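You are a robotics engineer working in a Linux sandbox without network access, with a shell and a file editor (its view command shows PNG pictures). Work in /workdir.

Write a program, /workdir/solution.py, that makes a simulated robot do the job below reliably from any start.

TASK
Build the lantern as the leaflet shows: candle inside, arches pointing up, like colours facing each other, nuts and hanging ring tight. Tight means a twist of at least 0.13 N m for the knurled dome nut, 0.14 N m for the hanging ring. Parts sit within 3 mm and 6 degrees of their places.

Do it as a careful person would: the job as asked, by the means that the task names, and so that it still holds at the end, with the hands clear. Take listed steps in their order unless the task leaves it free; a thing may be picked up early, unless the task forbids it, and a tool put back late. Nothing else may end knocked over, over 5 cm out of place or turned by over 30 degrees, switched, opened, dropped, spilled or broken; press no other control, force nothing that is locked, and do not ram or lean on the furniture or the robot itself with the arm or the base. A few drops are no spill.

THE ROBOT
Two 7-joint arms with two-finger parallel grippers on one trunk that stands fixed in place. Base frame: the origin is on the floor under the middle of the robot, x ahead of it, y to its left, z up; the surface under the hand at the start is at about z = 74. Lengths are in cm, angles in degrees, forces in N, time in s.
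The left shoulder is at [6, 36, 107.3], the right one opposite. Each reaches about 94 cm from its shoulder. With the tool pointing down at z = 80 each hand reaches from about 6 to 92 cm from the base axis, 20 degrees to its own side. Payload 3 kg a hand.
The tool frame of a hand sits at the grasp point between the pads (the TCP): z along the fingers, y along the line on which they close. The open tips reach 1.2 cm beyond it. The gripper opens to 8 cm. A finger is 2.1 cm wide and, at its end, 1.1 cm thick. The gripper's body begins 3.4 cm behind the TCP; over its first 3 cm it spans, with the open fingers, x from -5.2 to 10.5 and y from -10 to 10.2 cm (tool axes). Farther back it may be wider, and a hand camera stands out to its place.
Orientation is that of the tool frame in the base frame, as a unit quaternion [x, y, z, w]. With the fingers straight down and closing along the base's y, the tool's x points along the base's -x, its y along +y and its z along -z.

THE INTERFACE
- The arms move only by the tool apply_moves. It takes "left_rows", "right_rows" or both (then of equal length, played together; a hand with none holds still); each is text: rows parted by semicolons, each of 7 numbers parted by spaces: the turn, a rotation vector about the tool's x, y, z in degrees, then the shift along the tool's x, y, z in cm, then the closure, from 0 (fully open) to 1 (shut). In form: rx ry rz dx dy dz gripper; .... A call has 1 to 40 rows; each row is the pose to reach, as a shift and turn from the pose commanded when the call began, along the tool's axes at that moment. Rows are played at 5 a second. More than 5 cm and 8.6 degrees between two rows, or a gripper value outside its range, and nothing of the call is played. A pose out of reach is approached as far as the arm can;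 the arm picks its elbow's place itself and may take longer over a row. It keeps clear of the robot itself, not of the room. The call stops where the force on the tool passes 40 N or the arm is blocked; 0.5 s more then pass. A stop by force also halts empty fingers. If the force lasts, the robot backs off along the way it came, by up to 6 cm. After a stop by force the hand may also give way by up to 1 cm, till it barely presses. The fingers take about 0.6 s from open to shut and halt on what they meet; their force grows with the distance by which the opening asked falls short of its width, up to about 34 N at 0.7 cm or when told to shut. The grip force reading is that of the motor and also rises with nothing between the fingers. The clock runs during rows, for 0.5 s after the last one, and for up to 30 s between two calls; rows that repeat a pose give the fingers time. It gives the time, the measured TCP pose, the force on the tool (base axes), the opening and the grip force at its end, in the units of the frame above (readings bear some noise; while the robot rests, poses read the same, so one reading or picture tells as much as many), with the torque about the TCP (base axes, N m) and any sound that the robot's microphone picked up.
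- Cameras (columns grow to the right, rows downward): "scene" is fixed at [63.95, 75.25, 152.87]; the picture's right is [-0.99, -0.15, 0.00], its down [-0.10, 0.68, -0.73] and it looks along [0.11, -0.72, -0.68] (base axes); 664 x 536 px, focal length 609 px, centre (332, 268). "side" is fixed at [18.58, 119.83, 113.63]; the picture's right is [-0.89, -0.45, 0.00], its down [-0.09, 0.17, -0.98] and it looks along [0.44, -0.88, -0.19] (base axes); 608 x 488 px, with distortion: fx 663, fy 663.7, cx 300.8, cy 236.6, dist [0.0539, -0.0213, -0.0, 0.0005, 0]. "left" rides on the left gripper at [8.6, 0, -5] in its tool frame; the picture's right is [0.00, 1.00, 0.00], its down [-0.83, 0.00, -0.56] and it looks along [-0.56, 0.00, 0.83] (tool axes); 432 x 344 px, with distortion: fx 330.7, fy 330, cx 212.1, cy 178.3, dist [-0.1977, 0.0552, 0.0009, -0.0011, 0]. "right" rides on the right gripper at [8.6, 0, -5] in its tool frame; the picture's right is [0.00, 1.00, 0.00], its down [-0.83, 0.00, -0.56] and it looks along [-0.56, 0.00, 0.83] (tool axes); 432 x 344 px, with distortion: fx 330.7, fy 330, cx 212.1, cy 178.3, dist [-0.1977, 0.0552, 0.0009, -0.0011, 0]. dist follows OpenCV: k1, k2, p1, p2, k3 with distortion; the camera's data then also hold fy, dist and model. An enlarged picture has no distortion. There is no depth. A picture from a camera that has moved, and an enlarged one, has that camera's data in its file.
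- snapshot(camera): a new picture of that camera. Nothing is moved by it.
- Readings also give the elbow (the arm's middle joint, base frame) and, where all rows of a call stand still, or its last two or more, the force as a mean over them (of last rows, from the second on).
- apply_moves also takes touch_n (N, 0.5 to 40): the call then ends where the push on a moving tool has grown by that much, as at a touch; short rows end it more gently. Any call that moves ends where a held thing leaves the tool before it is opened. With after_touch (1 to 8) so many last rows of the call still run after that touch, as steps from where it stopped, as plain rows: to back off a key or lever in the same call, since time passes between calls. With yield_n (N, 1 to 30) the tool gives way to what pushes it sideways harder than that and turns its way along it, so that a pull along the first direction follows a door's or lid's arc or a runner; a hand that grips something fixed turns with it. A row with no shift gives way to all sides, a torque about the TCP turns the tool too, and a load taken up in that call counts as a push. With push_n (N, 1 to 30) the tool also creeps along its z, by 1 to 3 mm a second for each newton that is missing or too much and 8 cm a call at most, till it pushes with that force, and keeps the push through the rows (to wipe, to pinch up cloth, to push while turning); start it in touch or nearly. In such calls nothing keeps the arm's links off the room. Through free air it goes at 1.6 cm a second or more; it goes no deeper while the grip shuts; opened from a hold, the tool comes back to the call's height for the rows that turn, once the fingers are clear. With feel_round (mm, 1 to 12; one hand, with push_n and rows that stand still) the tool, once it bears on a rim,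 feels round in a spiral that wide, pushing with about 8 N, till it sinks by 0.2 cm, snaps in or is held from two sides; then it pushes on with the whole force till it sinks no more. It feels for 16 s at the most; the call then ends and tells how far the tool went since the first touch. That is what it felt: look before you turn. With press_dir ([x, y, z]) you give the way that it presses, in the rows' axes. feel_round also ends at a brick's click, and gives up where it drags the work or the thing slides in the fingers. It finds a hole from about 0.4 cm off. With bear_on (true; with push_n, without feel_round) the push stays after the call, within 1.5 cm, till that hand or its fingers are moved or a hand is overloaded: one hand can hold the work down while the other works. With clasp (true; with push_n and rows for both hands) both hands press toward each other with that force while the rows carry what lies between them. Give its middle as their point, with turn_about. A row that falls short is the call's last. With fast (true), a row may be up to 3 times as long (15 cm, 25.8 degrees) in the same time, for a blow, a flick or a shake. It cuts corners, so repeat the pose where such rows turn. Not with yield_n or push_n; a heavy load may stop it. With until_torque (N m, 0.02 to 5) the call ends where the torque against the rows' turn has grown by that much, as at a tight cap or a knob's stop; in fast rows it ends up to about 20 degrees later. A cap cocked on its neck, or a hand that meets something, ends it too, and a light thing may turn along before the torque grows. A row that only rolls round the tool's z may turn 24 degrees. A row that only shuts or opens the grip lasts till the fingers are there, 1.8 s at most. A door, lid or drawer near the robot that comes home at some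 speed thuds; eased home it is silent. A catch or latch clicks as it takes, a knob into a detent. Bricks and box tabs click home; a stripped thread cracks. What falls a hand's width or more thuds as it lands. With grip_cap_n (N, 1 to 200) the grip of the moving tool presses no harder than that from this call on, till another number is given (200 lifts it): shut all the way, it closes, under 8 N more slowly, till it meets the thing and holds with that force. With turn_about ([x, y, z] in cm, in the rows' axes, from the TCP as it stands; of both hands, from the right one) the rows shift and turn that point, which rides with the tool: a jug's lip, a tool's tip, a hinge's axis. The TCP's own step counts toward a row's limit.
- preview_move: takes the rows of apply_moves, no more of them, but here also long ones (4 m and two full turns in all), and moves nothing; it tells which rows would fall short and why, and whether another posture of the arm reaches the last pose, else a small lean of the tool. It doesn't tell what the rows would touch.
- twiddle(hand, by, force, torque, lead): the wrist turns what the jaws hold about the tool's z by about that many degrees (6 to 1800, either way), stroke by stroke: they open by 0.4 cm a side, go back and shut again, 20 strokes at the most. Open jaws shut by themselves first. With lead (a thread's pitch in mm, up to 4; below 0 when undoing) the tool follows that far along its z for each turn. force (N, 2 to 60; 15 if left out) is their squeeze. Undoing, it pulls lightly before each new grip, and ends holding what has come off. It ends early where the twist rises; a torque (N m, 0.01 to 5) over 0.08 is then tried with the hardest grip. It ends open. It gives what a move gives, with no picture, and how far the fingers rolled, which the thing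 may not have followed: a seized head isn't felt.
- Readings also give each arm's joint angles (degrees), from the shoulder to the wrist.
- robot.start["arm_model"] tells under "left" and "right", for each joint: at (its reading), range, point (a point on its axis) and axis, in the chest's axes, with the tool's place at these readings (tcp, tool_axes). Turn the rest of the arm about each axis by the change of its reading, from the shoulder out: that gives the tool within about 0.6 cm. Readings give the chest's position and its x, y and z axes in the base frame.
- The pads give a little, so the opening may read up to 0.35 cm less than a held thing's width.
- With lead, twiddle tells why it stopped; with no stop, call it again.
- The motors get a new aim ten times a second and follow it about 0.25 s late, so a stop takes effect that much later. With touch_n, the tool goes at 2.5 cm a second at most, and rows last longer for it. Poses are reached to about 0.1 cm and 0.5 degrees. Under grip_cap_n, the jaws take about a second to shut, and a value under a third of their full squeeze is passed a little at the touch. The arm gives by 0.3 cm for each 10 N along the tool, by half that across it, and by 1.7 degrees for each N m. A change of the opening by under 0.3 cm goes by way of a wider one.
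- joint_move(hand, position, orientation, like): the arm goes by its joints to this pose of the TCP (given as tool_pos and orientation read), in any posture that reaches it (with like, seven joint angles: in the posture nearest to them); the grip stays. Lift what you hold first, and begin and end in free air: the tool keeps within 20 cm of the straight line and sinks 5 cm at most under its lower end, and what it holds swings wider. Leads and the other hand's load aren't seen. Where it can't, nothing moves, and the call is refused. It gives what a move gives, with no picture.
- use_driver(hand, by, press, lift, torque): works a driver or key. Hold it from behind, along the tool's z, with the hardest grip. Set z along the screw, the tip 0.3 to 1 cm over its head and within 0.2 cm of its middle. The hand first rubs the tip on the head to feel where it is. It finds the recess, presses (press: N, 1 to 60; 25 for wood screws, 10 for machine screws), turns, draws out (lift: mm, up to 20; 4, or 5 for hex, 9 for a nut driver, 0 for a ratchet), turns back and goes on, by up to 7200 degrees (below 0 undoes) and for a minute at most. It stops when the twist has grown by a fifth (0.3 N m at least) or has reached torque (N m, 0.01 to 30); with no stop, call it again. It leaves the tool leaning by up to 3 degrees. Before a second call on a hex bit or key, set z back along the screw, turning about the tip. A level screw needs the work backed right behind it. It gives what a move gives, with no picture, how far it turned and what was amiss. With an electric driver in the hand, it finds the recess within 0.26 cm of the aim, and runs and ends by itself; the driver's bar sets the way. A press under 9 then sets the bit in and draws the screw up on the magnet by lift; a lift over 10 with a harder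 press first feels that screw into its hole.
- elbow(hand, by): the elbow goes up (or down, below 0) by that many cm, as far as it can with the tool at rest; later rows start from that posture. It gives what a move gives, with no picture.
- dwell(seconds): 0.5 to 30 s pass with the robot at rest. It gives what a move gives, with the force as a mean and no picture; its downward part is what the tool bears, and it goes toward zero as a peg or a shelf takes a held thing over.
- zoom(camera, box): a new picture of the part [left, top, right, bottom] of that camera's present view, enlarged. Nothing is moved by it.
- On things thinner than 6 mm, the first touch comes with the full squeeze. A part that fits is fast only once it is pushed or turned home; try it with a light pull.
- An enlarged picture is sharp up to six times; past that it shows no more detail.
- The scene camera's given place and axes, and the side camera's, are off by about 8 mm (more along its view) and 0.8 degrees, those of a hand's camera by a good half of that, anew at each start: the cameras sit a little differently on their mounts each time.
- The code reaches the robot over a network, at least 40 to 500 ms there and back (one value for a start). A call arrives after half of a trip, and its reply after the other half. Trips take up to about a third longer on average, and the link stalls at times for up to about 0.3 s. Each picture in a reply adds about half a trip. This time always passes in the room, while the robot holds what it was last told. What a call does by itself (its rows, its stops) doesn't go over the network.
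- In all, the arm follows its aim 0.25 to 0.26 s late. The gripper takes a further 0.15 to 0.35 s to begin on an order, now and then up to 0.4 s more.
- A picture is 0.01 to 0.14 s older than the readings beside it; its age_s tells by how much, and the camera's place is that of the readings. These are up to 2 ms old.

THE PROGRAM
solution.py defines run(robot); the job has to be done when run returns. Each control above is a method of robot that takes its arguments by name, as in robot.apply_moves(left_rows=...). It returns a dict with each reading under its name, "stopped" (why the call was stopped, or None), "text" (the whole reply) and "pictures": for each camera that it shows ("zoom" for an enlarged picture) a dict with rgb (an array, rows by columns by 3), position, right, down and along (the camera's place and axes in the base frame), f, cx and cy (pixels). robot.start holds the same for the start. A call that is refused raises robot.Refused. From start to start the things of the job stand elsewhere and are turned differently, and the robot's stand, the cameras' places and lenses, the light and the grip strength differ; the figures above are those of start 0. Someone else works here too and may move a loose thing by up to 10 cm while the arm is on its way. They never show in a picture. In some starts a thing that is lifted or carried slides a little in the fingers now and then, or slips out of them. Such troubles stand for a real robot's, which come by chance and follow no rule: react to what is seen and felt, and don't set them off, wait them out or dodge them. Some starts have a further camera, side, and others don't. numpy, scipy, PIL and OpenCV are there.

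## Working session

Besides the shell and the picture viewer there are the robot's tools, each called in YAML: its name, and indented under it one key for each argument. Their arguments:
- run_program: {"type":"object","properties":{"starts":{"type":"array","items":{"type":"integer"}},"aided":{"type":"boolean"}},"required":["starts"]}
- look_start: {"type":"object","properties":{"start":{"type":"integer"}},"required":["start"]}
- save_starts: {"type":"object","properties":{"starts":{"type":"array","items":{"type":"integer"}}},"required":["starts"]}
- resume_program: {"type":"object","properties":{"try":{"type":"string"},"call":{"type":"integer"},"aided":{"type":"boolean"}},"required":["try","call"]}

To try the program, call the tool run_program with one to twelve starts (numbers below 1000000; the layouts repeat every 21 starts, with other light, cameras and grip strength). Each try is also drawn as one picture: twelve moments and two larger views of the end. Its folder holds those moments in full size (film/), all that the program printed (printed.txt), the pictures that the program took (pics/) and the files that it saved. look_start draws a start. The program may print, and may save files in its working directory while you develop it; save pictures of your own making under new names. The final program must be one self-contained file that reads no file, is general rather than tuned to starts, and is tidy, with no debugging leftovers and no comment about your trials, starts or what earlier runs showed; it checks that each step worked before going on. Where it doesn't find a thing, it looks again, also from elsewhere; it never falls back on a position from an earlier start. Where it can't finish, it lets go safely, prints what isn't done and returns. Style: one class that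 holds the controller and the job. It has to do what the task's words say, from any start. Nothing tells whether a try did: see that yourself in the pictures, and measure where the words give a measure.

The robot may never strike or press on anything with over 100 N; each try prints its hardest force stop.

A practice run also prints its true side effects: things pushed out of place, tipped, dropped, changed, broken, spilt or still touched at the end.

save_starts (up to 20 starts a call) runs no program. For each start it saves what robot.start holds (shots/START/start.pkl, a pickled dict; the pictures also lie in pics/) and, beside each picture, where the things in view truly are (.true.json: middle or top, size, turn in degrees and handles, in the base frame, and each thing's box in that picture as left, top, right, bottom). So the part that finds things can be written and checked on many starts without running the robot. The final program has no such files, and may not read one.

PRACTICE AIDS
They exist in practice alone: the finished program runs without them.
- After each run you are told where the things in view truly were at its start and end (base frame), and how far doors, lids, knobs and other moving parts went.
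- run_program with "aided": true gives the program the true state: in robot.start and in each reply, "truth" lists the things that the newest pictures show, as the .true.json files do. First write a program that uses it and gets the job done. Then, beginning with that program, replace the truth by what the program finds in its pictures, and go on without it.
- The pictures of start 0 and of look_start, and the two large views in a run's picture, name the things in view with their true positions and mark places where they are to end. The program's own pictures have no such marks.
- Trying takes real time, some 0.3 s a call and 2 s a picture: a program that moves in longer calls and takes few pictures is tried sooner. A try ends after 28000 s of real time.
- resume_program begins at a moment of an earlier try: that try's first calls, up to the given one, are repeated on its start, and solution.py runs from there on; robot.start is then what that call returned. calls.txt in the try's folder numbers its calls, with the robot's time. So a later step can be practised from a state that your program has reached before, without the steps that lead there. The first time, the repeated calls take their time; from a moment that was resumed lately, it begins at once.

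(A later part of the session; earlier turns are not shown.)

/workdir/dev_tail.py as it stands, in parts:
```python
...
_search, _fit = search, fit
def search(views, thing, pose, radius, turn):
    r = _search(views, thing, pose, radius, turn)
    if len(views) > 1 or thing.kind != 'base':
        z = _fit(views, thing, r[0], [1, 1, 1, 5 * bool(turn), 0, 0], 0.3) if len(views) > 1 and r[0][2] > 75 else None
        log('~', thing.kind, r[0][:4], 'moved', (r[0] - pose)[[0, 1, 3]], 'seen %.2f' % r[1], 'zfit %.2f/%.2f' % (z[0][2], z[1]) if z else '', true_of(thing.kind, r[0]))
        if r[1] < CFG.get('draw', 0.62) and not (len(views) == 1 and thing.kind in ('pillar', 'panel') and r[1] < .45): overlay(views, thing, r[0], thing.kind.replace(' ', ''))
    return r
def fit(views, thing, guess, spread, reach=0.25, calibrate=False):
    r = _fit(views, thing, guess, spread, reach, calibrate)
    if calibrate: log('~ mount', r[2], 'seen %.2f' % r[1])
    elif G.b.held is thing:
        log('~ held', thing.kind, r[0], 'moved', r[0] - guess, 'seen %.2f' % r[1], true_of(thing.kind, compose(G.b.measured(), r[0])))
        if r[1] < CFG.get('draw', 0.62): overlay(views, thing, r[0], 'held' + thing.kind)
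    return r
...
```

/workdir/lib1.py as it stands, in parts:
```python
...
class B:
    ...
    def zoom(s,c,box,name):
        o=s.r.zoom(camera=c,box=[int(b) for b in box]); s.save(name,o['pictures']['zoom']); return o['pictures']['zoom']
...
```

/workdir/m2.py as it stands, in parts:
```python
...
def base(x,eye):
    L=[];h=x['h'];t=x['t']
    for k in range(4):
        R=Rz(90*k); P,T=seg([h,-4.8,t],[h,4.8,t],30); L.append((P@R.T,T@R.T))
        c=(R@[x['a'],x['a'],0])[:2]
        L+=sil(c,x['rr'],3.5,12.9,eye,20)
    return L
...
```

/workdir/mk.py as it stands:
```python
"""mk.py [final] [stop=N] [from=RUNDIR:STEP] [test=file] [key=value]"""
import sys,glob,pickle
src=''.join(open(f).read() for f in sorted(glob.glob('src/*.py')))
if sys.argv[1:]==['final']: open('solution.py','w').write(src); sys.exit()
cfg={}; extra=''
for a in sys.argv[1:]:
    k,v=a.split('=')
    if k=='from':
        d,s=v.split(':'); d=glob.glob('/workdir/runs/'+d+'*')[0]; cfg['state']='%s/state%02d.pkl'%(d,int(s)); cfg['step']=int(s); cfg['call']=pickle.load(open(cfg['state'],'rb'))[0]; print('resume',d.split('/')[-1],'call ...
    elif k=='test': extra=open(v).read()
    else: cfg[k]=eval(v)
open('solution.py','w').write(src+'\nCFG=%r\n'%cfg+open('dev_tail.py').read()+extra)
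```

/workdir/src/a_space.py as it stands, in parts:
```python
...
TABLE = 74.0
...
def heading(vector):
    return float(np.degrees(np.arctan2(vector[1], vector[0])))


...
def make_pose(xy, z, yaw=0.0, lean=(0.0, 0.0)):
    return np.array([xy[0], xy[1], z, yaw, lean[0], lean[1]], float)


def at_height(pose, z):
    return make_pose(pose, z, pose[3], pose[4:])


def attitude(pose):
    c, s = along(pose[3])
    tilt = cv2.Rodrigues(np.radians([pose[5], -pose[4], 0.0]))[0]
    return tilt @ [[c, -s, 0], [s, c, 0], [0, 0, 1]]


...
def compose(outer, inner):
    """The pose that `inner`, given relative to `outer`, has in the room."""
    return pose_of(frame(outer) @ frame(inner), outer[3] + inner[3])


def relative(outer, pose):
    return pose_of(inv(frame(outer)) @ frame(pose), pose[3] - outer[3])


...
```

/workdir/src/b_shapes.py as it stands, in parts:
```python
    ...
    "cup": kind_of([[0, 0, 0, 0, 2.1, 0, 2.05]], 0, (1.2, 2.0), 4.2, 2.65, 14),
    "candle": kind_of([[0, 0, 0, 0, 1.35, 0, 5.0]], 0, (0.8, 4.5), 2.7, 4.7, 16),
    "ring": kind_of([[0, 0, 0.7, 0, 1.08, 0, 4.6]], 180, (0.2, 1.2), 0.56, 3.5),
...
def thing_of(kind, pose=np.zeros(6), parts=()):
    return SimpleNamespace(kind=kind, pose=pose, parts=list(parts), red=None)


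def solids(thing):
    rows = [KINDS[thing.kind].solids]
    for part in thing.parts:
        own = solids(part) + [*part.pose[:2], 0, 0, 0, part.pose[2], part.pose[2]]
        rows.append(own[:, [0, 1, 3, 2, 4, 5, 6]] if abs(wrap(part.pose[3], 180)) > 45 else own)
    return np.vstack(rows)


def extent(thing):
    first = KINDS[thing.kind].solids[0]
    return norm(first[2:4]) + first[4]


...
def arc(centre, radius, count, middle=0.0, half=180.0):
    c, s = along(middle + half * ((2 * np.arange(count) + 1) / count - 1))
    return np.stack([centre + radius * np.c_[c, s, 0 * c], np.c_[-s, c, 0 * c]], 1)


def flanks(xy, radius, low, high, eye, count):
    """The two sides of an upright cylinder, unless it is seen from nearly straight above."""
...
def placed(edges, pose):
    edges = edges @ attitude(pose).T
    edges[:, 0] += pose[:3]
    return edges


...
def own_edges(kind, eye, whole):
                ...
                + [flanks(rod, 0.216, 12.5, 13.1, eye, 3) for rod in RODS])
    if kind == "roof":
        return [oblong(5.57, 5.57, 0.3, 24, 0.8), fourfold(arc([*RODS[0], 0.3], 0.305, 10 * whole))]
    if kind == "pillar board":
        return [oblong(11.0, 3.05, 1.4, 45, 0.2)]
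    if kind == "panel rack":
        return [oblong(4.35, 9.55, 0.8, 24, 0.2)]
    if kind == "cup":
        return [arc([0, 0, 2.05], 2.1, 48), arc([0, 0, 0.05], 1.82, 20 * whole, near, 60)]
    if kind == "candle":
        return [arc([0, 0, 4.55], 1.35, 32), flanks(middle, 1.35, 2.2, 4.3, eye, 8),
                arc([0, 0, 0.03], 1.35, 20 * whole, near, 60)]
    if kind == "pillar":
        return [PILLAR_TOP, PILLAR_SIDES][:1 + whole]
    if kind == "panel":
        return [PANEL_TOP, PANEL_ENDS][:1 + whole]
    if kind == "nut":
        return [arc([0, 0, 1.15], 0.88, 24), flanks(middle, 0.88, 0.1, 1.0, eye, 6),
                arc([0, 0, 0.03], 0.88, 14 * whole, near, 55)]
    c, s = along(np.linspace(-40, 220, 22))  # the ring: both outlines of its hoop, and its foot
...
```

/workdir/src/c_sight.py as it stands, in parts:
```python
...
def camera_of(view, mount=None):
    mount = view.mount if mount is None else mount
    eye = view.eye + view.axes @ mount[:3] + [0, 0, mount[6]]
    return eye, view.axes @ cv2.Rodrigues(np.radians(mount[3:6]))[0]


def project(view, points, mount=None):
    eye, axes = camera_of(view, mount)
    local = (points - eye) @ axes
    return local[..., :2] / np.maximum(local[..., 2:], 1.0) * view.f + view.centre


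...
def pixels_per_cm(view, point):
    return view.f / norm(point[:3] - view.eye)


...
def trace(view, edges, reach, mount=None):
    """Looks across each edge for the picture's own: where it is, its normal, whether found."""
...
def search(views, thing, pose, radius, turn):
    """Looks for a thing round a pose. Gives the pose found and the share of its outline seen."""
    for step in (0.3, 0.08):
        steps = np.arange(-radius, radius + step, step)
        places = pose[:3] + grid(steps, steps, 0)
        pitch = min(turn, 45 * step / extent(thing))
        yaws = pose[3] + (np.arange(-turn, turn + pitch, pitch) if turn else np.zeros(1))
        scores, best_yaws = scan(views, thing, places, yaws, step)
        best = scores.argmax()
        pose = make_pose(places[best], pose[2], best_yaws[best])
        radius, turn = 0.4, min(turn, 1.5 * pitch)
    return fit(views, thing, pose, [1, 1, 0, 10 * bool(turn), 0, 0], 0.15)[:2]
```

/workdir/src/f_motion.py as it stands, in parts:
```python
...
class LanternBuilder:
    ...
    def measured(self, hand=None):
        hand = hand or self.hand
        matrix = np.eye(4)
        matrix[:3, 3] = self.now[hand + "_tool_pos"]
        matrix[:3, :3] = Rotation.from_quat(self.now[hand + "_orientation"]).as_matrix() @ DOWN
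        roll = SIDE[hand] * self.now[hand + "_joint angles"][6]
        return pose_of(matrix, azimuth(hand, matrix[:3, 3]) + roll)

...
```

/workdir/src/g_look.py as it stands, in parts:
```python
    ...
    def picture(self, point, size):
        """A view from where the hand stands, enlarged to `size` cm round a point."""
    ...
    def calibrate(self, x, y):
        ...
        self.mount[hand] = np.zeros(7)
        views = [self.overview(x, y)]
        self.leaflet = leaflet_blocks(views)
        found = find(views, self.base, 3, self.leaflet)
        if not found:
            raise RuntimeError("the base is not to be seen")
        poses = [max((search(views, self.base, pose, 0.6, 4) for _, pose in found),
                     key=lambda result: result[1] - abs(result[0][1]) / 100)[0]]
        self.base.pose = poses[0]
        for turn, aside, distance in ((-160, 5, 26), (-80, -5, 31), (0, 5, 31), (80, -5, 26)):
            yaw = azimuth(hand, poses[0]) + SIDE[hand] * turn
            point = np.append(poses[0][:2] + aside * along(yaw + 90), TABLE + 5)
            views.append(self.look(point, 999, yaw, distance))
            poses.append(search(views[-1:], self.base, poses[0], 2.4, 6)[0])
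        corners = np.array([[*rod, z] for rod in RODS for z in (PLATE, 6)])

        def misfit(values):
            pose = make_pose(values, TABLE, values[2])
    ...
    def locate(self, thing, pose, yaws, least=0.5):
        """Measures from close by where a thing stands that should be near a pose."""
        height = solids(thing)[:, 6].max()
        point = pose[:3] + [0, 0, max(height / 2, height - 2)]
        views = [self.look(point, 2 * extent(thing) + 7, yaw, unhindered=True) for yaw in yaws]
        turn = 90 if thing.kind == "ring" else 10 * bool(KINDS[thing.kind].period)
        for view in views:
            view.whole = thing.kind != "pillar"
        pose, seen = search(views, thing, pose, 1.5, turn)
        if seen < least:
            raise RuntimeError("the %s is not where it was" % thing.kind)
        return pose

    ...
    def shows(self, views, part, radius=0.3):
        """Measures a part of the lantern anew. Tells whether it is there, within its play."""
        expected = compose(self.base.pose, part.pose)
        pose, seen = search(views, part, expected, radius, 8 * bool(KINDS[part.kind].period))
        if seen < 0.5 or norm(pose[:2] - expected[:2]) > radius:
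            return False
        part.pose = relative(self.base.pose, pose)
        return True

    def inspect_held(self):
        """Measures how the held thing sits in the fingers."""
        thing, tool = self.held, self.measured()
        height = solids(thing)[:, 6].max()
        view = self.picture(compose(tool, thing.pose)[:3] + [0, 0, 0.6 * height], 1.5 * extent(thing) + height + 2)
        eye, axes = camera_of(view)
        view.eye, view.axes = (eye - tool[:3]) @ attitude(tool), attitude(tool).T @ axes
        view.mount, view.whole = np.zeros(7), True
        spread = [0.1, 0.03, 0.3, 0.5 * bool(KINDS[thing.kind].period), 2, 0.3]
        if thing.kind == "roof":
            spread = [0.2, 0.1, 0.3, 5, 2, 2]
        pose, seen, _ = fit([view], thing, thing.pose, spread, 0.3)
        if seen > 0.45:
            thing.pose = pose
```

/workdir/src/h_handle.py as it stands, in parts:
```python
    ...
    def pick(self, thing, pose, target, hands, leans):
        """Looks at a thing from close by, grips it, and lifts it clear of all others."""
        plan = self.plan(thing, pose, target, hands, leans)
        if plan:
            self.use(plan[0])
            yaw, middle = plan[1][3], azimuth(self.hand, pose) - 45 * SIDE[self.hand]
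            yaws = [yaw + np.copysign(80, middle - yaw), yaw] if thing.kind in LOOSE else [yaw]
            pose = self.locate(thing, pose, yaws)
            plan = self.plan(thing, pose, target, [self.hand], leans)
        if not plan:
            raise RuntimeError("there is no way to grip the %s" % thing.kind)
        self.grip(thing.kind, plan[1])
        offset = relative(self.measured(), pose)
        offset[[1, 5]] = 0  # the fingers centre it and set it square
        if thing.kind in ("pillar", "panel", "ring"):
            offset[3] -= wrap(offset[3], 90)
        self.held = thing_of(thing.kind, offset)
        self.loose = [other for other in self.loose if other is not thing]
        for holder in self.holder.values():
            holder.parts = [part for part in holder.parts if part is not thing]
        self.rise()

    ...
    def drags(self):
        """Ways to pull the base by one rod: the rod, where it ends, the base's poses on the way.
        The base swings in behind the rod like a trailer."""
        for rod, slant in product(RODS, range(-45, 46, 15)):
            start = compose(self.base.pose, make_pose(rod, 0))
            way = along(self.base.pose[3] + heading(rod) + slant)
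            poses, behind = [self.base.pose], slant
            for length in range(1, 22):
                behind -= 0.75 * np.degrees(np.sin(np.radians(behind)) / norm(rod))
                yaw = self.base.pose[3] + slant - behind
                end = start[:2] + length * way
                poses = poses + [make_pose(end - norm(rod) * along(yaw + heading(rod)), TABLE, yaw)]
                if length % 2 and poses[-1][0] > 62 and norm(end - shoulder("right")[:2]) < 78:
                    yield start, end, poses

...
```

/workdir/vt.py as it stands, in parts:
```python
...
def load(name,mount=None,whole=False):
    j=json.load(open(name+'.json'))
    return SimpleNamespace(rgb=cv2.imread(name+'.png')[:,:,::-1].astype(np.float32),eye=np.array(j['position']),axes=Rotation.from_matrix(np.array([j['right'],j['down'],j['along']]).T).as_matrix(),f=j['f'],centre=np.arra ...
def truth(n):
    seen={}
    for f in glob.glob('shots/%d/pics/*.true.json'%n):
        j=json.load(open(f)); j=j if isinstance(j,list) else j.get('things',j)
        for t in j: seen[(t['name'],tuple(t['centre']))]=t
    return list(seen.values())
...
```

```bash
cd /workdir; head -75 runs/021_start3/log.txt | cut -c1-230; ls runs/021_start3
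```

```text
   1    2  look_round l
  12   24    ~ mount [ 0.14  0.02  0.43 -0.23  0.32  0.14  0.06] seen 0.93
  24   51    ~ mount [ 0.1   0.01 -1.16  0.1  -0.03  0.27 -0.  ] seen 0.91
  24   51    missing [] base [73.    1.4  -1.61] roof[ 62.6 -33. ] cup[60.6  2. ] candle[82.6 10.6] nut[ 75. -12.] nut[ 68.8 -20.8] nut[ 57.  -16.2] nut[80.6 -8.4] ring[83.  3.]
  24   51  == step 1 done None cpu 14
  24   51  fit_inside r cup
  24   51   pull_base r fn
  24   51    relocate r cup [65.64  4.36 74.   29.23  0.    0.  ] arr
  29   73       ~ cup [60.56  1.99 74.    0.  ] moved [-0.04 -0.01  0.  ] seen 0.62  true d=[-0.06  0.01] z=74.0 dyaw=-116 tilt=0
  29   73      grip l cup [60.56  1.99 76.65  0.    0.    0.  ]
  38   90       gripped [60.59  1.98 76.64  0.   -0.11 -0.11] w 4.07 12.7
  39   91     put_down l [ 63.   -12.    74.   -99.17   0.     0.  ]
  41   94       ~ held cup [ 0.11  0.03 -2.66 -0.   -0.38  0.21] moved [ 0.14  0.03 -0.02  0.   -0.5   0.21] seen 0.98 true d=[-0.03  0.14] z=89.0 dyaw=-116 tilt=0
  48  107       hover tool [ 62.97 -11.87  76.66 -84.17  -0.17  -0.4 ] foot miss [0.02 0.01 1.01] [-0.05 -0.01]
  49  110      . l [ 62.95 -12.    76.66] F [0.4, 0.4, 0.5] T 0.04 w 4.07 {'touch_n': 2.5} stopped in row 13 (left hand): the force on the tool changed by as much as was asked; the commanded pose now lies on the row's line, as far
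  51  113       let go cup [ 62.98 -12.13  74.   -84.41]
  56  124     ~ base [73.27  1.54 74.    2.05] moved [0.27 0.14 3.66] seen 0.91  true d=[0.03 0.06] z=74.0 dyaw=-0 tilt=0
  56  124    grip r rod [68.92  5.59 85.3  47.05  0.    0.  ]
  67  139     gripped [68.9   5.57 85.22 46.92 -0.21 -0.09] w 0.43 21.9
  75  155     ~ base [65.12  3.05 74.   16.48] moved [ -0.52  -1.3  -12.74] seen 0.95  true d=[-0.02  0.05] z=74.0 dyaw=1 tilt=0
  79  162      ~ cup [ 62.93 -11.98  74.   -84.41] moved [-0.06  0.15  0.  ] seen 0.51  true d=[0.07 0.08] z=74.0 dyaw=-116 tilt=0
  79  162     grip r cup [ 62.93 -11.98  76.65  65.59   0.     0.  ]
  92  181      gripped [ 62.96 -12.04  76.71  65.76   0.1    0.06] w 4.1 13.0
  97  188    ~ base [65.11  3.06 74.   16.51] moved [-0.    0.    0.02] seen 0.89  true d=[-0.01  0.04] z=74.0 dyaw=0 tilt=0
  99  192    ~ held cup [   0.37    0.1    -2.82 -150.17   -0.85   -0.3 ] moved [ 0.33  0.1  -0.11  0.   -0.76 -0.3 ] seen 0.96 true d=[ 0.14 -0.16] z=89.1 dyaw=-115 tilt=0
 102  198    hover tool [ 65.34   2.7   83.31 106.51  -0.53   0.73] foot miss [ 0.   -0.02  0.05] [-0.06  0.  ]
 104  201    let go cup [ 65.11   3.04  80.54 -43.75]
 108  206     ~ base [65.11  3.06 74.   16.53] moved [-0.01  0.    0.02] seen 0.91  true d=[-0.01  0.04] z=74.0 dyaw=0 tilt=0
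 108  206    ~ cup [65.18  2.97 75.6  16.53] moved [ 0.07 -0.1   0.  ] seen 0.69 zfit 75.46/0.80 true d=[ 0.02 -0.07] z=75.5 dyaw=-176 tilt=7
 108  206  == step 2 done None cpu 8
 108  206  fit_inside r candle
 108  206    relocate r candle [65.11  3.06 74.   16.53  0.    0.  ]
 113  218       ~ candle [82.77 10.86 74.    0.  ] moved [0.17 0.26 0.  ] seen 0.29  true d=[-0.17 -0.16] z=74.0 dyaw=-107 tilt=0
 113  218       !! locate the candle is not where it was
 113  218  look_round l 0
 121  240    missing [] base [65.    3.   18.41] roof[ 62.6 -32.6] candle[82.8 10.6] nut[ 75. -12.] nut[80.6 -8.4] nut[ 68.8 -20.8] nut[ 57.  -16.2] ring[83.  3.]
 121  240  fit_inside r candle
 121  240    relocate r candle [65.    3.   74.   18.41  0.    0.  ]
 127  262       ~ candle [82.75 10.91 74.    0.  ] moved [-0.05  0.31  0.  ] seen 0.29  true d=[-0.15 -0.21] z=74.0 dyaw=-107 tilt=0
 127  262       !! locate the candle is not where it was
 127  262  look_round l 3
 135  283    missing [] base [65.    3.   18.41] roof[ 62.6 -33. ] candle[82.6 10.6] nut[ 57.  -16.2] nut[ 68.6 -20.8] nut[80.6 -8.4] nut[ 74.8 -12.2] ring[82.8  3. ]
 135  283  fit_inside r candle
 135  283    relocate r candle [65.    3.   74.   18.41  0.    0.  ]
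 141  305       ~ candle [82.81 10.88 74.    0.  ] moved [0.21 0.28 0.  ] seen 0.28  true d=[-0.21 -0.18] z=74.0 dyaw=-107 tilt=0
 141  305       !! locate the candle is not where it was
 141  305  look_round l -3
 149  327    missing [] base [65.    3.   18.41] roof[ 63. -33.] candle[82.6 10.6] nut[80.6 -8.4] nut[ 75. -12.] nut[ 68.8 -20.8] nut[ 57.  -16.2] ring[82.8  3. ]
 149  327  fit_inside r candle
 149  327    relocate r candle [65.    3.   74.   18.41  0.    0.  ]
 155  350       ~ candle [82.77 10.89 74.    0.  ] moved [0.17 0.29 0.  ] seen 0.32  true d=[-0.17 -0.19] z=74.0 dyaw=-107 tilt=0
 155  350       !! locate the candle is not where it was
 155  350  == step 3 done False cpu 30
calls.txt
film
film.png
log.txt
o0079_cup.jpg
o0113_candle.jpg
o0127_candle.jpg
o0141_candle.jpg
o0155_candle.jpg
pics
printed.txt
solution.py
state01.pkl
state02.pkl
state03.pkl
```

```bash
cd /workdir; cat mont.py | head -20; python3 -c "
import cv2,numpy as np
a=[cv2.imread('runs/021_start3/'+f) for f in ('o0079_cup.jpg','o0113_candle.jpg')]
w=max(x.shape[1] for x in a); cv2.imwrite('v/m.png',np.vstack([np.pad(x,((0,0),(0,w-x.shape[1]),(0,0))) for x in a])); print([x.shape for x in a])"; ls runs/021_start3/pics | head -50 | tr '\n' ' '
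```

```text
import os, sys, cv2, numpy as np
def mont(files, cols, out, scale=1.0, labels=None, same=True):
    ims=[cv2.imread(f) if isinstance(f,str) else f for f in files]
    if same: ims=[cv2.resize(i,(432,int(432*i.shape[0]/i.shape[1])),interpolation=cv2.INTER_AREA) for i in ims]
    ims=[cv2.resize(i,None,fx=scale,fy=scale,interpolation=cv2.INTER_AREA if scale<1 else cv2.INTER_CUBIC) for i in ims]
    h=max(i.shape[0] for i in ims); w=max(i.shape[1] for i in ims)
    rows=(len(ims)+cols-1)//cols
    M=np.zeros((rows*h,cols*w,3),np.uint8)
    for k,i in enumerate(ims):
        r,c=divmod(k,cols)
        M[r*h:r*h+i.shape[0],c*w:c*w+i.shape[1]]=i
        if labels: cv2.putText(M,str(labels[k]),(c*w+4,r*h+16),0,0.55,(0,255,255),1,cv2.LINE_AA)
    cv2.imwrite(out,M)
if __name__=='__main__':
    out=sys.argv[1]; cols=int(sys.argv[2]); sc=float(sys.argv[3]); fs=[f for f in sys.argv[4:] if os.path.exists(f)]
    mont(fs,cols,out,sc,[f.split('/')[-1][:-4] for f in fs])
[(440, 1108, 3), (440, 1108, 3)]
000_left.json 000_left.png 000_right.json 000_right.png 000_scene.json 000_scene.png 000_side.json 000_side.png 005_zoom.json 005_zoom.png 008_zoom.json 008_zoom.png 010_zoom.json 010_zoom.png 013_zoom.json 013_zoom.png 015_zoom.json 015_zoom.png 021_zoom.json 021_zoom.png 023_zoom.json 023_zoom.png 026_zoom.json 026_zoom.png 028_zoom.json 028_zoom.png 031_zoom.json 031_zoom.png 035_zoom.json 035_zoom.png 038_zoom.json 038_zoom.png 053_zoom.json 053_zoom.png 069_zoom.json 069_zoom.png 072_zoom.json 072_zoom.png 092_zoom.json 092_zoom.png 094_zoom.json 094_zoom.png 097_zoom.json 097_zoom.png 099_zoom.json 099_zoom.png 117_zoom.json 117_zoom.png 120_zoom.json 120_zoom.png 
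```

View /workdir/v/m.png

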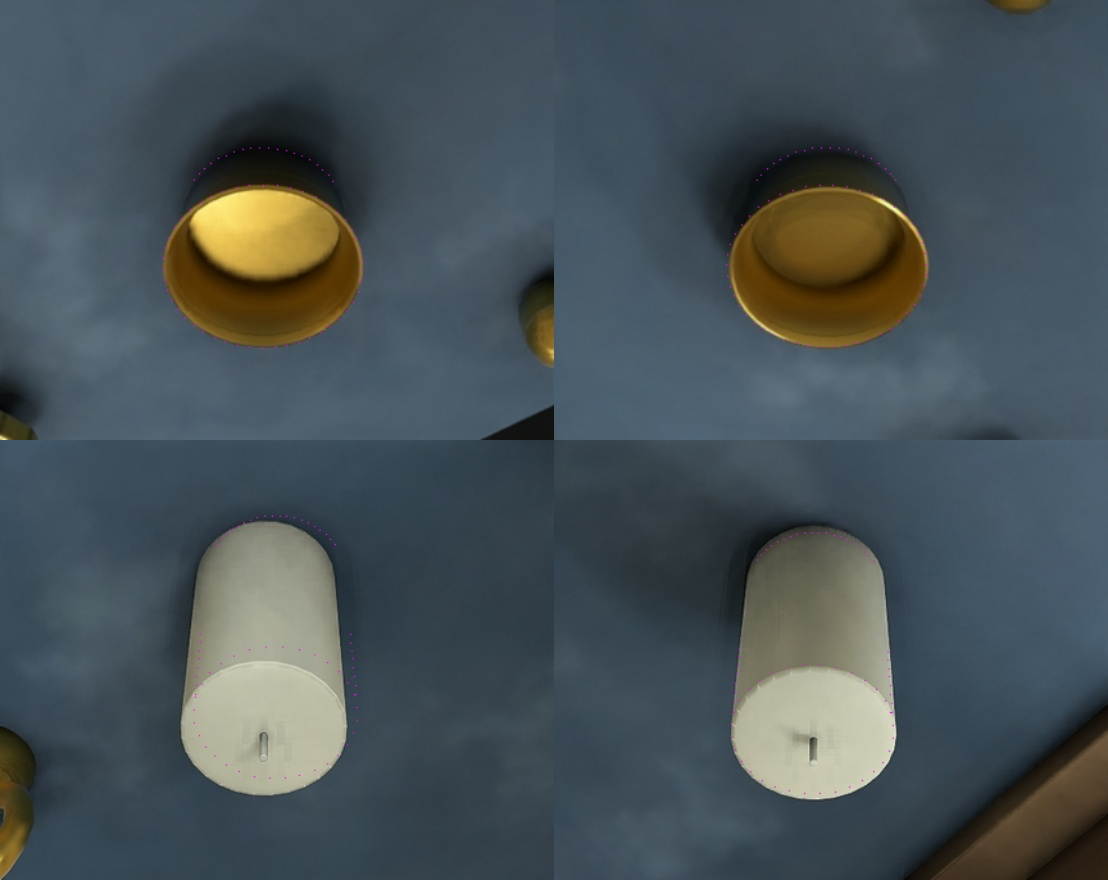

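```bash
cd /workdir; cat > dims.py <<'E'
from vt import *
def views_of(run,near,hand=None,within=3.0,held=False):
    """zoom pictures of a run that are centred on a point"""
    d=glob.glob('runs/'+run+'*')[0]; st=pickle.load(open(sorted(glob.glob(d+'/state*.pkl'))[0],'rb'))[1]; out=[]
    for f in sorted(glob.glob(d+'/pics/*zoom.json')):
        v=load(f[:-5],whole=True); h=hand or v.j.get('camera'); v.mount=st['mount'][h]; v.name=f[-13:-10]
        p=project(v,np.array(near,float)); c=np.array(v.rgb.shape[1::-1])/2
        if v.f>600 and norm(p-c)/pixels_per_cm(v,np.array(near,float))<within: out.append(v)
    return out
def fitdims(views,model,x0,free,reaches=(14,10,6,4,3,2)):
    x=dict(x0)
    def E(x,v):
        pose=make_pose((x['x'],x['y']),x['z'],x.get('yaw',0)); return placed(np.vstack(model(x,attitude(pose).T@(camera_of(v)[0]-pose[:3]))),pose)
    for r in reaches:
        M=[trace(v,E(x,v),r) for v in views]
        def res(p):
            y=dict(x,**dict(zip(free,p))); return np.concatenate([((project(v,E(y,v)[:,0])-m[0])*m[1]).sum(1)[m[2]] for v,m in zip(views,M)])
        s=least_squares(res,[x[k] for k in free],loss='cauchy',f_scale=max(.4,r/6)); x.update(zip(free,s.x))
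    print({k:round(float(x[k]),3) for k in free},'inl %.2f'%((abs(s.fun)<1).sum()/sum(len(m[2]) for m in M)))
    ims=[]
    for v in views:
        im=v.rgb[:,:,::-1].astype(np.uint8).copy()
        for p in project(v,E(x,v)[:,0]): cv2.circle(im,(int(round(p[0])),int(round(p[1]))),1,(255,0,255),-1)
        ims.append(im)
    return x,ims
if __name__=='__main__':
    cand=lambda x,e:[arc([0,0,x['h']],x['r'],32,heading(e)+180,90),flanks(np.zeros(2),x['r'],.3,4.3,e,12),arc([0,0,.03],x['r'],20,heading(e),60)]
    cup=lambda x,e:[arc([0,0,x['h']],x['r'],48),arc([0,0,x['h']],x['ri'],24,heading(e),70)]
    for run,c,h in (('021_start3',(82.6,10.7,77),'left'),('021_start13',(81.3,.6,77),'left')):
        V=views_of(run,c,h); print([(v.name,v.rgb.shape,round(v.f)) for v in V])
        fitdims(V[:2],cand,dict(x=c[0],y=c[1],z=74,h=4.9,r=1.35),['x','y','h','r'])
    for run,c,h in (('021_start3',(60.5,2,75),'left'),('021_start3',(63,-11.9,75),'right'),('021_start13',(66.9,17.5,75),'left')):
        V=views_of(run,c,h,.8); print([(v.name,v.rgb.shape,round(v.f)) for v in V])
        fitdims(V[:2],cup,dict(x=c[0],y=c[1],z=74,h=2.05,r=2.1,ri=1.95),['x','y','h','r','ri'],(8,5,3,2))
E
python3 dims.py; python3 - <<'E'
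from vt import *
for n in (0,3,7,13): print([(t['name'][-6:],t['size']) for t in truth(n) if any(k in t['name'] for k in ('candle','ring','roof','base'))], [t['size'] for t in truth(n) if 'nut' in t['name']][:1])
E
grep -n "held\|~ cup\|hover\|mount\|~ base" runs/021_start13/log.txt | cut -c1-200 | head -14
```

```text
[('136', (343, 432, 3), 943), ('138', (343, 432, 3), 934), ('153', (343, 432, 3), 941), ('155', (343, 432, 3), 942), ('170', (343, 432, 3), 935), ('172', (343, 432, 3), 935), ('186', (343, 432, 3), 935), ('188', (343, 432, 3), 943)]
{'x': 82.625, 'y': 10.728, 'h': 5.048, 'r': 1.338} inl 0.57
[('100', (343, 432, 3), 943), ('103', (343, 432, 3), 935), ('116', (343, 432, 3), 951), ('118', (343, 432, 3), 934), ('132', (343, 432, 3), 943), ('134', (343, 432, 3), 941), ('148', (343, 432, 3), 949), ('150', (343, 432, 3), 942)]
{'x': 81.213, 'y': 0.641, 'h': 4.962, 'r': 1.344} inl 0.76
[('035', (343, 432, 3), 896), ('038', (343, 432, 3), 903)]
{'x': 60.561, 'y': 2.005, 'h': 2.072, 'r': 2.087, 'ri': 2.085} inl 0.78
[('097', (343, 432, 3), 895), ('099', (343, 432, 3), 895)]
{'x': 62.874, 'y': -11.998, 'h': 2.131, 'r': 2.076, 'ri': 2.077} inl 0.75
[('060', (343, 432, 3), 903), ('063', (343, 432, 3), 903)]
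{'x': 66.898, 'y': 17.541, 'h': 2.054, 'r': 2.089, 'ri': 2.011} inl 0.95
[('n base', [11.6, 11.6, 13.3]), ('le cup', [4.2, 4.2, 2.1]), ('candle', [2.7, 2.7, 5.0]), ('n roof', [11.2, 11.2, 5.0])] [[1.8, 1.8, 2.0]]
[('n base', [11.6, 11.6, 13.3]), ('le cup', [4.2, 4.2, 2.1]), ('candle', [2.7, 2.7, 5.0]), ('n roof', [11.2, 11.2, 5.0])] [[1.8, 1.8, 2.0]]
[('n base', [11.6, 11.6, 13.3]), ('le cup', [4.2, 4.2, 2.1]), ('candle', [2.7, 2.7, 5.0]), ('n roof', [11.2, 11.2, 5.0])] [[1.8, 1.8, 2.0]]
[('n base', [11.6, 11.6, 13.3]), ('le cup', [4.2, 4.2, 2.1]), ('candle', [2.7, 2.7, 5.0]), ('n roof', [11.2, 11.2, 5.0])] [[1.8, 1.8, 2.0]]
2:  12   23    ~ mount [ 0.05 -0.11  1.06  0.09  0.19 -0.33  0.13] seen 0.95
3:  24   49    ~ mount [-0.1  -0.32 -0.28  0.27  0.42 -0.21  0.21] seen 0.93
8:  28   65     ~ base [70.51  0.03 74.    9.24] moved [-0.09 -0.17 -1.81] seen 0.92  true d=[-0.01 -0.03] z=74.0 dyaw=-0 tilt=0
11:  44   90     ~ base [63.92  2.6  74.   11.78] moved [-0.52 -0.69 -8.4 ] seen 0.92  true d=[ 0.08 -0.  ] z=74.0 dyaw=0 tilt=0
12:  49  104      ~ cup [66.89 17.54 74.    0.  ] moved [0.09 0.14 0.  ] seen 0.81  true d=[ 0.01 -0.04] z=74.0 dyaw=-64 tilt=0
15:  65  128    ~ base [63.94  2.61 74.   11.57] moved [ 0.02  0.01 -0.22] seen 0.84  true d=[ 0.06 -0.01] z=74.0 dyaw=0 tilt=0
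16:  67  132    ~ held cup [ 0.17 -0.04 -2.82 60.1  -0.81  0.03] moved [ 0.18 -0.04 -0.13  0.   -0.81  0.03] seen 1.00 true d=[0.01 0.18] z=88.9 dyaw=-64 tilt=0
17:  72  140    hover tool [ 63.94   2.82  83.32 -78.43   0.13  -0.8 ] foot miss [ 0.01  0.02 -0.04] [-0.14  0.07]
19:  78  148     ~ base [63.94  2.63 74.   11.52] moved [-0.    0.02 -0.04] seen 0.90  true d=[ 0.06 -0.03] z=74.0 dyaw=0 tilt=0
20:  78  148    ~ cup [63.92  2.76 75.6  11.52] moved [-0.02  0.13  0.  ] seen 0.79 zfit 75.50/0.89 true d=[ 0.08 -0.06] z=75.6 dyaw=-94 tilt=0
```

```bash
cd /workdir; cat > ed.py <<'E'
def sub(f,*pairs):
    import glob
    p=glob.glob('/workdir/src/%s_*.py'%f)[0] if len(f)==1 else '/workdir/'+f; s=open(p).read()
    for a,b in zip(pairs[::2],pairs[1::2]):
        assert s.count(a)==1,(f,s.count(a),a[:70]); s=s.replace(a,b)
    open(p,'w').write(s)
def between(f,a,b,new):
    import glob
    p=glob.glob('/workdir/src/%s_*.py'%f)[0] if len(f)==1 else '/workdir/'+f; s=open(p).read()
    i=s.index(a); j=s.index(b,i) if b else len(s); open(p,'w').write(s[:i]+new+s[j:])
E
python3 - <<'E'
from ed import *
sub('b',"(0.8, 4.5), 2.7, 4.7, 16)","(0.8, 5.0), 2.7, 5.0, 16)",
"arc([0, 0, 2.05], 2.1, 48)","arc([0, 0, 2.06], 2.085, 48)",
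"[arc([0, 0, 4.55], 1.35, 32), flanks(middle, 1.35, 2.2, 4.3, eye, 8),\n                arc([0, 0, 0.03], 1.35,","[arc([0, 0, 4.98], 1.34, 32), flanks(middle, 1.34, 2.4, 4.7, eye, 8),\n                arc([0, 0, 0.03], 1.34,",
"parts=list(parts), red=None)","parts=list(parts), red=None, bias=None)")
sub('c',"""    return fit(views, thing, pose, [1, 1, 0, 10 * bool(turn), 0, 0], 0.15)[:2]""",
"""    return fit(views, thing, pose, [1, 1, 0.3 * (len(views) == 2), 10 * bool(turn), 0, 0], 0.2)[:2]""")
sub('g',"""        pose, seen = search(views, thing, pose, 1.5, turn)
        if seen < least:
            raise RuntimeError("the %s is not where it was" % thing.kind)
        return pose""","""        found, seen = search(views, thing, pose, 1.5, turn)
        if seen < least:
            raise RuntimeError("the %s is not where it was" % thing.kind)
        return at_height(found, pose[2])""",
"        base.pose = pose\n        return views","        base.pose = at_height(pose, TABLE)\n        return views",
"norm(pose[:2] - expected[:2]) > radius:","norm(pose[:3] - expected[:3]) > radius:",
"part.pose = relative(self.base.pose, pose)\n        return True","part.pose = relative(self.base.pose, at_height(pose, expected[2]))\n        return True")
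between('g','    def inspect_held',None,'''    def inspect_held(self):
        """Follows how the held thing sits in the fingers, from how it looked as it was gripped."""
        thing, tool = self.held, self.measured()
        height = solids(thing)[:, 6].max()
        view = self.picture(compose(tool, thing.pose)[:3] + [0, 0, 0.6 * height],
                            1.5 * extent(thing) + height + 2)
        eye, axes = camera_of(view)
        view.eye, view.axes = (eye - tool[:3]) @ attitude(tool), attitude(tool).T @ axes
        view.mount, view.whole = np.zeros(7), True
        spread = [0.3, 0.05, 0.3, 3 * (thing.kind == "roof"), 3, 0.3]
        guess = thing.pose + (0 if thing.bias is None else thing.bias)
        pose, seen, _ = fit([view], thing, guess, spread, 0.3)
        if thing.bias is None:
            thing.bias = pose - thing.pose
        elif seen > 0.45:
            thing.pose = pose - thing.bias

''')
sub('h',"        self.held = thing_of(thing.kind, offset)\n","        self.held = thing_of(thing.kind, offset)\n        self.inspect_held()\n","behind -= 0.75 *","behind -= 0.4 *")
sub('dev_tail.py',"""        z = _fit(views, thing, r[0], [1, 1, 1, 5 * bool(turn), 0, 0], 0.3) if len(views) > 1 and r[0][2] > 75 else None
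""","","""'zfit %.2f/%.2f' % (z[0][2], z[1]) if z else '', ""","")
E
python3 mk.py stop=12
```

```text
(no output)
```

run_program:
  starts: [3,13,8,10]
  aided: true

```text
start 3: the program ran to its end; ended at 1232 s after 684 calls; force stops 0; side effects: none; picture: runs/022_start3/film.png
truly, at the start (base frame, cm): lantern base middle [73.3, 1.6, 80.6], turned -88.0 degrees; grooved pillar middle [89.0, -20.2, 80.6], turned -125.0 degrees; grooved pillar middle [86.0, -24.5, 80.6], turned -125.0 degrees; grooved pillar middle [83.0, -28.7, 80.6], turned -125.0 degrees; grooved pillar middle [80.0, -33.0, 80.6], turned -125.0 degrees; red glazed panel middle [81.8, 34.5, 80.0], turned 6.0 degrees; green glazed panel middle [82.8, 25.0, 80.0], turned 6.0 degrees; red glazed panel middle [82.3, 29.7, 80.0], turned 6.0 degrees; green glazed panel middle [83.4, 20.2, 80.0], turned 6.0 degrees; candle cup middle [60.5, 2.0, 75.0], turned -116.0 degrees; candle middle [82.6, 10.7, 76.5], turned -107.0 degrees; lantern roof middle [62.8, -32.8, 76.5], turned -105.0 degrees; knurled dome nut middle [75.0, -12.0, 75.0], turned -102.0 degrees; knurled dome nut middle [57.1, -16.2, 75.0], turned -101.0 degrees; knurled dome nut middle [80.7, -8.4, 75.0], turned -115.0 degrees; knurled dome nut middle [68.8, -20.8, 75.0], turned -61.0 degrees
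truly, at the end (base frame, cm): lantern base middle [66.7, 0.9, 80.6], turned -105.0 degrees; grooved pillar middle [61.5, -2.0, 80.8], turned 161.0 degrees; grooved pillar middle [63.7, 6.1, 80.8], turned -106.0 degrees; grooved pillar middle [71.9, 3.9, 80.8], turned -106.0 degrees; grooved pillar middle [69.6, -4.2, 80.8], turned -106.0 degrees; red glazed panel middle [66.1, 18.4, 75.4], turned -179.0 degrees; green glazed panel middle [82.8, 25.6, 80.0], turned 7.0 degrees; red glazed panel middle [62.7, 2.1, 80.8], turned -104.0 degrees; green glazed panel middle [83.4, 20.4, 80.0], turned 7.0 degrees; candle cup middle [66.8, 0.9, 76.6], turned 142.0 degrees; candle middle [66.8, 0.8, 78.5], turned 173.0 degrees; lantern roof middle [62.8, -32.8, 76.5], turned -105.0 degrees; knurled dome nut middle [75.0, -12.0, 75.0], turned -102.0 degrees; knurled dome nut middle [57.1, -16.2, 75.0], turned -101.0 degrees; knurled dome nut middle [59.1, 17.5, 74.9], turned -174.0 degrees; knurled dome nut middle [68.8, -20.8, 75.0], turned -61.0 degrees
Trouble: the nut slipped out of the fingers.
Trouble: the nut met something on its way down.
Trouble: the nut slipped out of the fingers.
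Trouble: there is no way to grip the panel.
Trouble: the panel slipped out of the fingers.
Trouble: the panel is not where it was.
Trouble: there is no way to grip the panel.
Trouble: the panel met something on its way down.
Trouble: the panel met something on its way down.
Not done: fit a red panel, fit a green panel, fit a green panel, put the roof on, tighten a nut, tighten a nut, tighten a nut, tighten a nut, tighten the ring.

start 13: the program ran to its end; ended at 1190 s after 695 calls; force stops 0; side effects: none; picture: runs/022_start13/film.png
truly, at the start (base frame, cm): lantern base middle [70.5, 0.0, 80.6], turned -81.0 degrees; grooved pillar middle [82.6, -19.8, 80.6], turned -85.0 degrees; grooved pillar middle [83.1, -25.0, 80.6], turned -85.0 degrees; grooved pillar middle [83.6, -30.1, 80.6], turned -85.0 degrees; grooved pillar middle [84.1, -35.3, 80.6], turned -85.0 degrees; red glazed panel middle [79.3, 38.4, 80.0], turned 25.0 degrees; green glazed panel middle [83.3, 29.7, 80.0], turned 25.0 degrees; red glazed panel middle [81.3, 34.1, 80.0], turned 25.0 degrees; green glazed panel middle [85.3, 25.3, 80.0], turned 25.0 degrees; candle cup middle [66.9, 17.5, 75.0], turned -64.0 degrees; candle middle [81.3, 0.6, 76.5], turned -120.0 degrees; lantern roof middle [67.7, -30.1, 76.5], turned -110.0 degrees; knurled dome nut middle [72.3, -17.7, 75.0], turned -129.0 degrees; knurled dome nut middle [65.0, -10.7, 75.0], turned -105.0 degrees; knurled dome nut middle [76.5, -10.3, 75.0], turned -113.0 degrees; knurled dome nut middle [60.1, -13.9, 75.0], turned -111.0 degrees
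truly, at the end (base frame, cm): lantern base middle [65.7, 1.6, 80.6], turned -78.0 degrees; grooved pillar middle [60.7, 4.8, 80.8], turned -78.0 degrees; grooved pillar middle [62.4, -3.4, 80.8], turned -79.0 degrees; grooved pillar middle [68.9, 6.5, 80.8], turned -78.0 degrees; grooved pillar middle [70.6, -1.7, 80.8], turned 10.0 degrees; red glazed panel middle [69.8, 2.5, 80.8], turned -78.0 degrees; green glazed panel middle [83.3, 29.7, 80.0], turned 25.0 degrees; red glazed panel middle [61.6, 0.7, 80.8], turned -78.0 degrees; green glazed panel middle [85.3, 25.3, 80.0], turned 25.0 degrees; candle cup middle [65.7, 1.6, 76.6], turned -82.0 degrees; candle middle [65.6, 1.6, 78.5], turned 1.0 degrees; lantern roof middle [67.7, -30.1, 76.5], turned -110.0 degrees; knurled dome nut middle [72.3, -17.7, 75.0], turned -129.0 degrees; knurled dome nut middle [65.1, -13.9, 75.0], turned -123.0 degrees; knurled dome nut middle [76.5, -10.3, 75.0], turned -113.0 degrees; knurled dome nut middle [60.1, -13.9, 75.0], turned -111.0 degrees
Trouble: the ring slipped out of the fingers.
Trouble: the panel met something on its way down.
Trouble: the panel met something on its way down.
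Trouble: the panel rack is not where it was.
Trouble: there is no way to grip the panel.
Trouble: there is no way to grip the panel.
Trouble: there is no way to grip the panel.
Trouble: there is no way to grip the panel.
Not done: fit a green panel, fit a green panel, put the roof on, tighten a nut, tighten a nut, tighten a nut, tighten a nut, tighten the ring.

start 8: the program ran to its end; ended at 844 s after 425 calls; force stops 0; side effects: none; picture: runs/022_start8/film.png
truly, at the start (base frame, cm): lantern base middle [77.1, 2.4, 80.6], turned -109.0 degrees; grooved pillar middle [80.9, -19.7, 80.6], turned -78.0 degrees; grooved pillar middle [81.9, -24.8, 80.6], turned -78.0 degrees; grooved pillar middle [83.0, -29.9, 80.6], turned -78.0 degrees; grooved pillar middle [84.1, -35.0, 80.6], turned -78.0 degrees; red glazed panel middle [84.8, 39.9, 80.0], turned -14.0 degrees; green glazed panel middle [82.5, 30.5, 80.0], turned -14.0 degrees; red glazed panel middle [83.7, 35.2, 80.0], turned -14.0 degrees; green glazed panel middle [81.4, 25.9, 80.0], turned -14.0 degrees; candle cup middle [62.4, 15.0, 75.0], turned -82.0 degrees; candle middle [66.2, 5.9, 76.5], turned -67.0 degrees; lantern roof middle [65.7, -32.9, 76.5], turned -102.0 degrees; knurled dome nut middle [57.8, -11.3, 75.0], turned -126.0 degrees; knurled dome nut middle [62.0, -9.0, 75.0], turned -80.0 degrees; knurled dome nut middle [73.5, -17.1, 75.0], turned -98.0 degrees; knurled dome nut middle [68.9, -11.0, 75.0], turned -125.0 degrees
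truly, at the end (base frame, cm): lantern base middle [66.2, 0.6, 80.6], turned -111.0 degrees; grooved pillar middle [60.7, -1.8, 80.8], turned -111.0 degrees; grooved pillar middle [63.8, 6.0, 80.8], turned -111.0 degrees; grooved pillar middle [68.6, -4.8, 80.8], turned -111.0 degrees; grooved pillar middle [71.6, 3.1, 80.8], turned -22.0 degrees; red glazed panel middle [84.8, 39.9, 80.0], turned -14.0 degrees; green glazed panel middle [82.5, 30.5, 80.0], turned -14.0 degrees; red glazed panel middle [83.7, 35.2, 80.0], turned -14.0 degrees; green glazed panel middle [81.4, 25.9, 80.0], turned -14.0 degrees; candle cup middle [66.2, 0.6, 76.6], turned -149.0 degrees; candle middle [66.3, 0.6, 78.5], turned -163.0 degrees; lantern roof middle [65.7, -32.9, 76.5], turned -102.0 degrees; knurled dome nut middle [59.1, -19.7, 75.0], turned -145.0 degrees; knurled dome nut middle [63.1, -15.7, 75.0], turned -76.0 degrees; knurled dome nut middle [73.5, -17.1, 75.0], turned -98.0 degrees; knurled dome nut middle [76.9, -9.8, 75.0], turned -34.0 degrees
Trouble: there is no way to grip the panel.
Trouble: there is no way to grip the panel.
Trouble: the panel is not where it was.
Trouble: there is no way to grip the panel.
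Not done: fit a red panel, fit a red panel, fit a green panel, fit a green panel, put the roof on, tighten a nut, tighten a nut, tighten a nut, tighten a nut, tighten the ring.

start 10: the program ran to its end; ended at 1126 s after 603 calls; force stops 0; side effects: none; picture: runs/022_start10/film.png
truly, at the start (base frame, cm): lantern base middle [70.9, -1.9, 80.6], turned -96.0 degrees; grooved pillar middle [81.0, -17.3, 80.6], turned -76.0 degrees; grooved pillar middle [82.2, -22.3, 80.6], turned -76.0 degrees; grooved pillar middle [83.4, -27.4, 80.6], turned -76.0 degrees; grooved pillar middle [84.6, -32.4, 80.6], turned -76.0 degrees; red glazed panel middle [73.8, 37.7, 80.0], turned -28.0 degrees; green glazed panel middle [69.3, 29.2, 80.0], turned -28.0 degrees; red glazed panel middle [71.5, 33.5, 80.0], turned -28.0 degrees; green glazed panel middle [67.0, 25.0, 80.0], turned -28.0 degrees; candle cup middle [60.2, 9.7, 75.0], turned -120.0 degrees; candle middle [81.8, 7.4, 76.5], turned -103.0 degrees; lantern roof middle [69.0, -33.5, 76.5], turned -86.0 degrees; knurled dome nut middle [57.2, -13.9, 75.0], turned -107.0 degrees; knurled dome nut middle [59.2, -10.0, 75.0], turned -109.0 degrees; knurled dome nut middle [64.6, -15.3, 75.0], turned -119.0 degrees; knurled dome nut middle [69.6, -11.2, 75.0], turned -125.0 degrees
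truly, at the end (base frame, cm): lantern base middle [68.5, -1.2, 80.6], turned -91.0 degrees; grooved pillar middle [64.2, -5.3, 80.8], turned -91.0 degrees; grooved pillar middle [64.4, 3.1, 80.8], turned -90.0 degrees; grooved pillar middle [72.6, -5.5, 80.8], turned -92.0 degrees; grooved pillar middle [72.8, 2.9, 80.8], turned -1.0 degrees; red glazed panel middle [68.6, 3.0, 80.8], turned -1.0 degrees; green glazed panel middle [69.3, 29.2, 80.0], turned -28.0 degrees; red glazed panel middle [63.4, 10.8, 74.9], turned -24.0 degrees; green glazed panel middle [67.0, 25.0, 80.0], turned -28.0 degrees; candle cup middle [68.5, -1.3, 76.6], turned -128.0 degrees; candle middle [68.5, -1.2, 78.5], turned -29.0 degrees; lantern roof middle [69.0, -33.5, 76.5], turned -86.0 degrees; knurled dome nut middle [57.2, -13.9, 75.0], turned -107.0 degrees; knurled dome nut middle [59.1, -21.7, 75.0], turned -104.0 degrees; knurled dome nut middle [63.0, -18.1, 75.0], turned -140.0 degrees; knurled dome nut middle [69.2, -19.8, 75.0], turned -154.0 degrees
Trouble: the fingers missed the cup.
Trouble: there is no way to grip the panel.
Trouble: the panel slipped out of the fingers.
Trouble: there is no panel to be had.
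Trouble: the panel rack is not where it was.
Trouble: there is no panel to be had.
Trouble: there is no panel to be had.
Not done: fit a red panel, fit a green panel, fit a green panel, put the roof on, tighten a nut, tighten a nut, tighten a nut, tighten a nut, tighten the ring.
```

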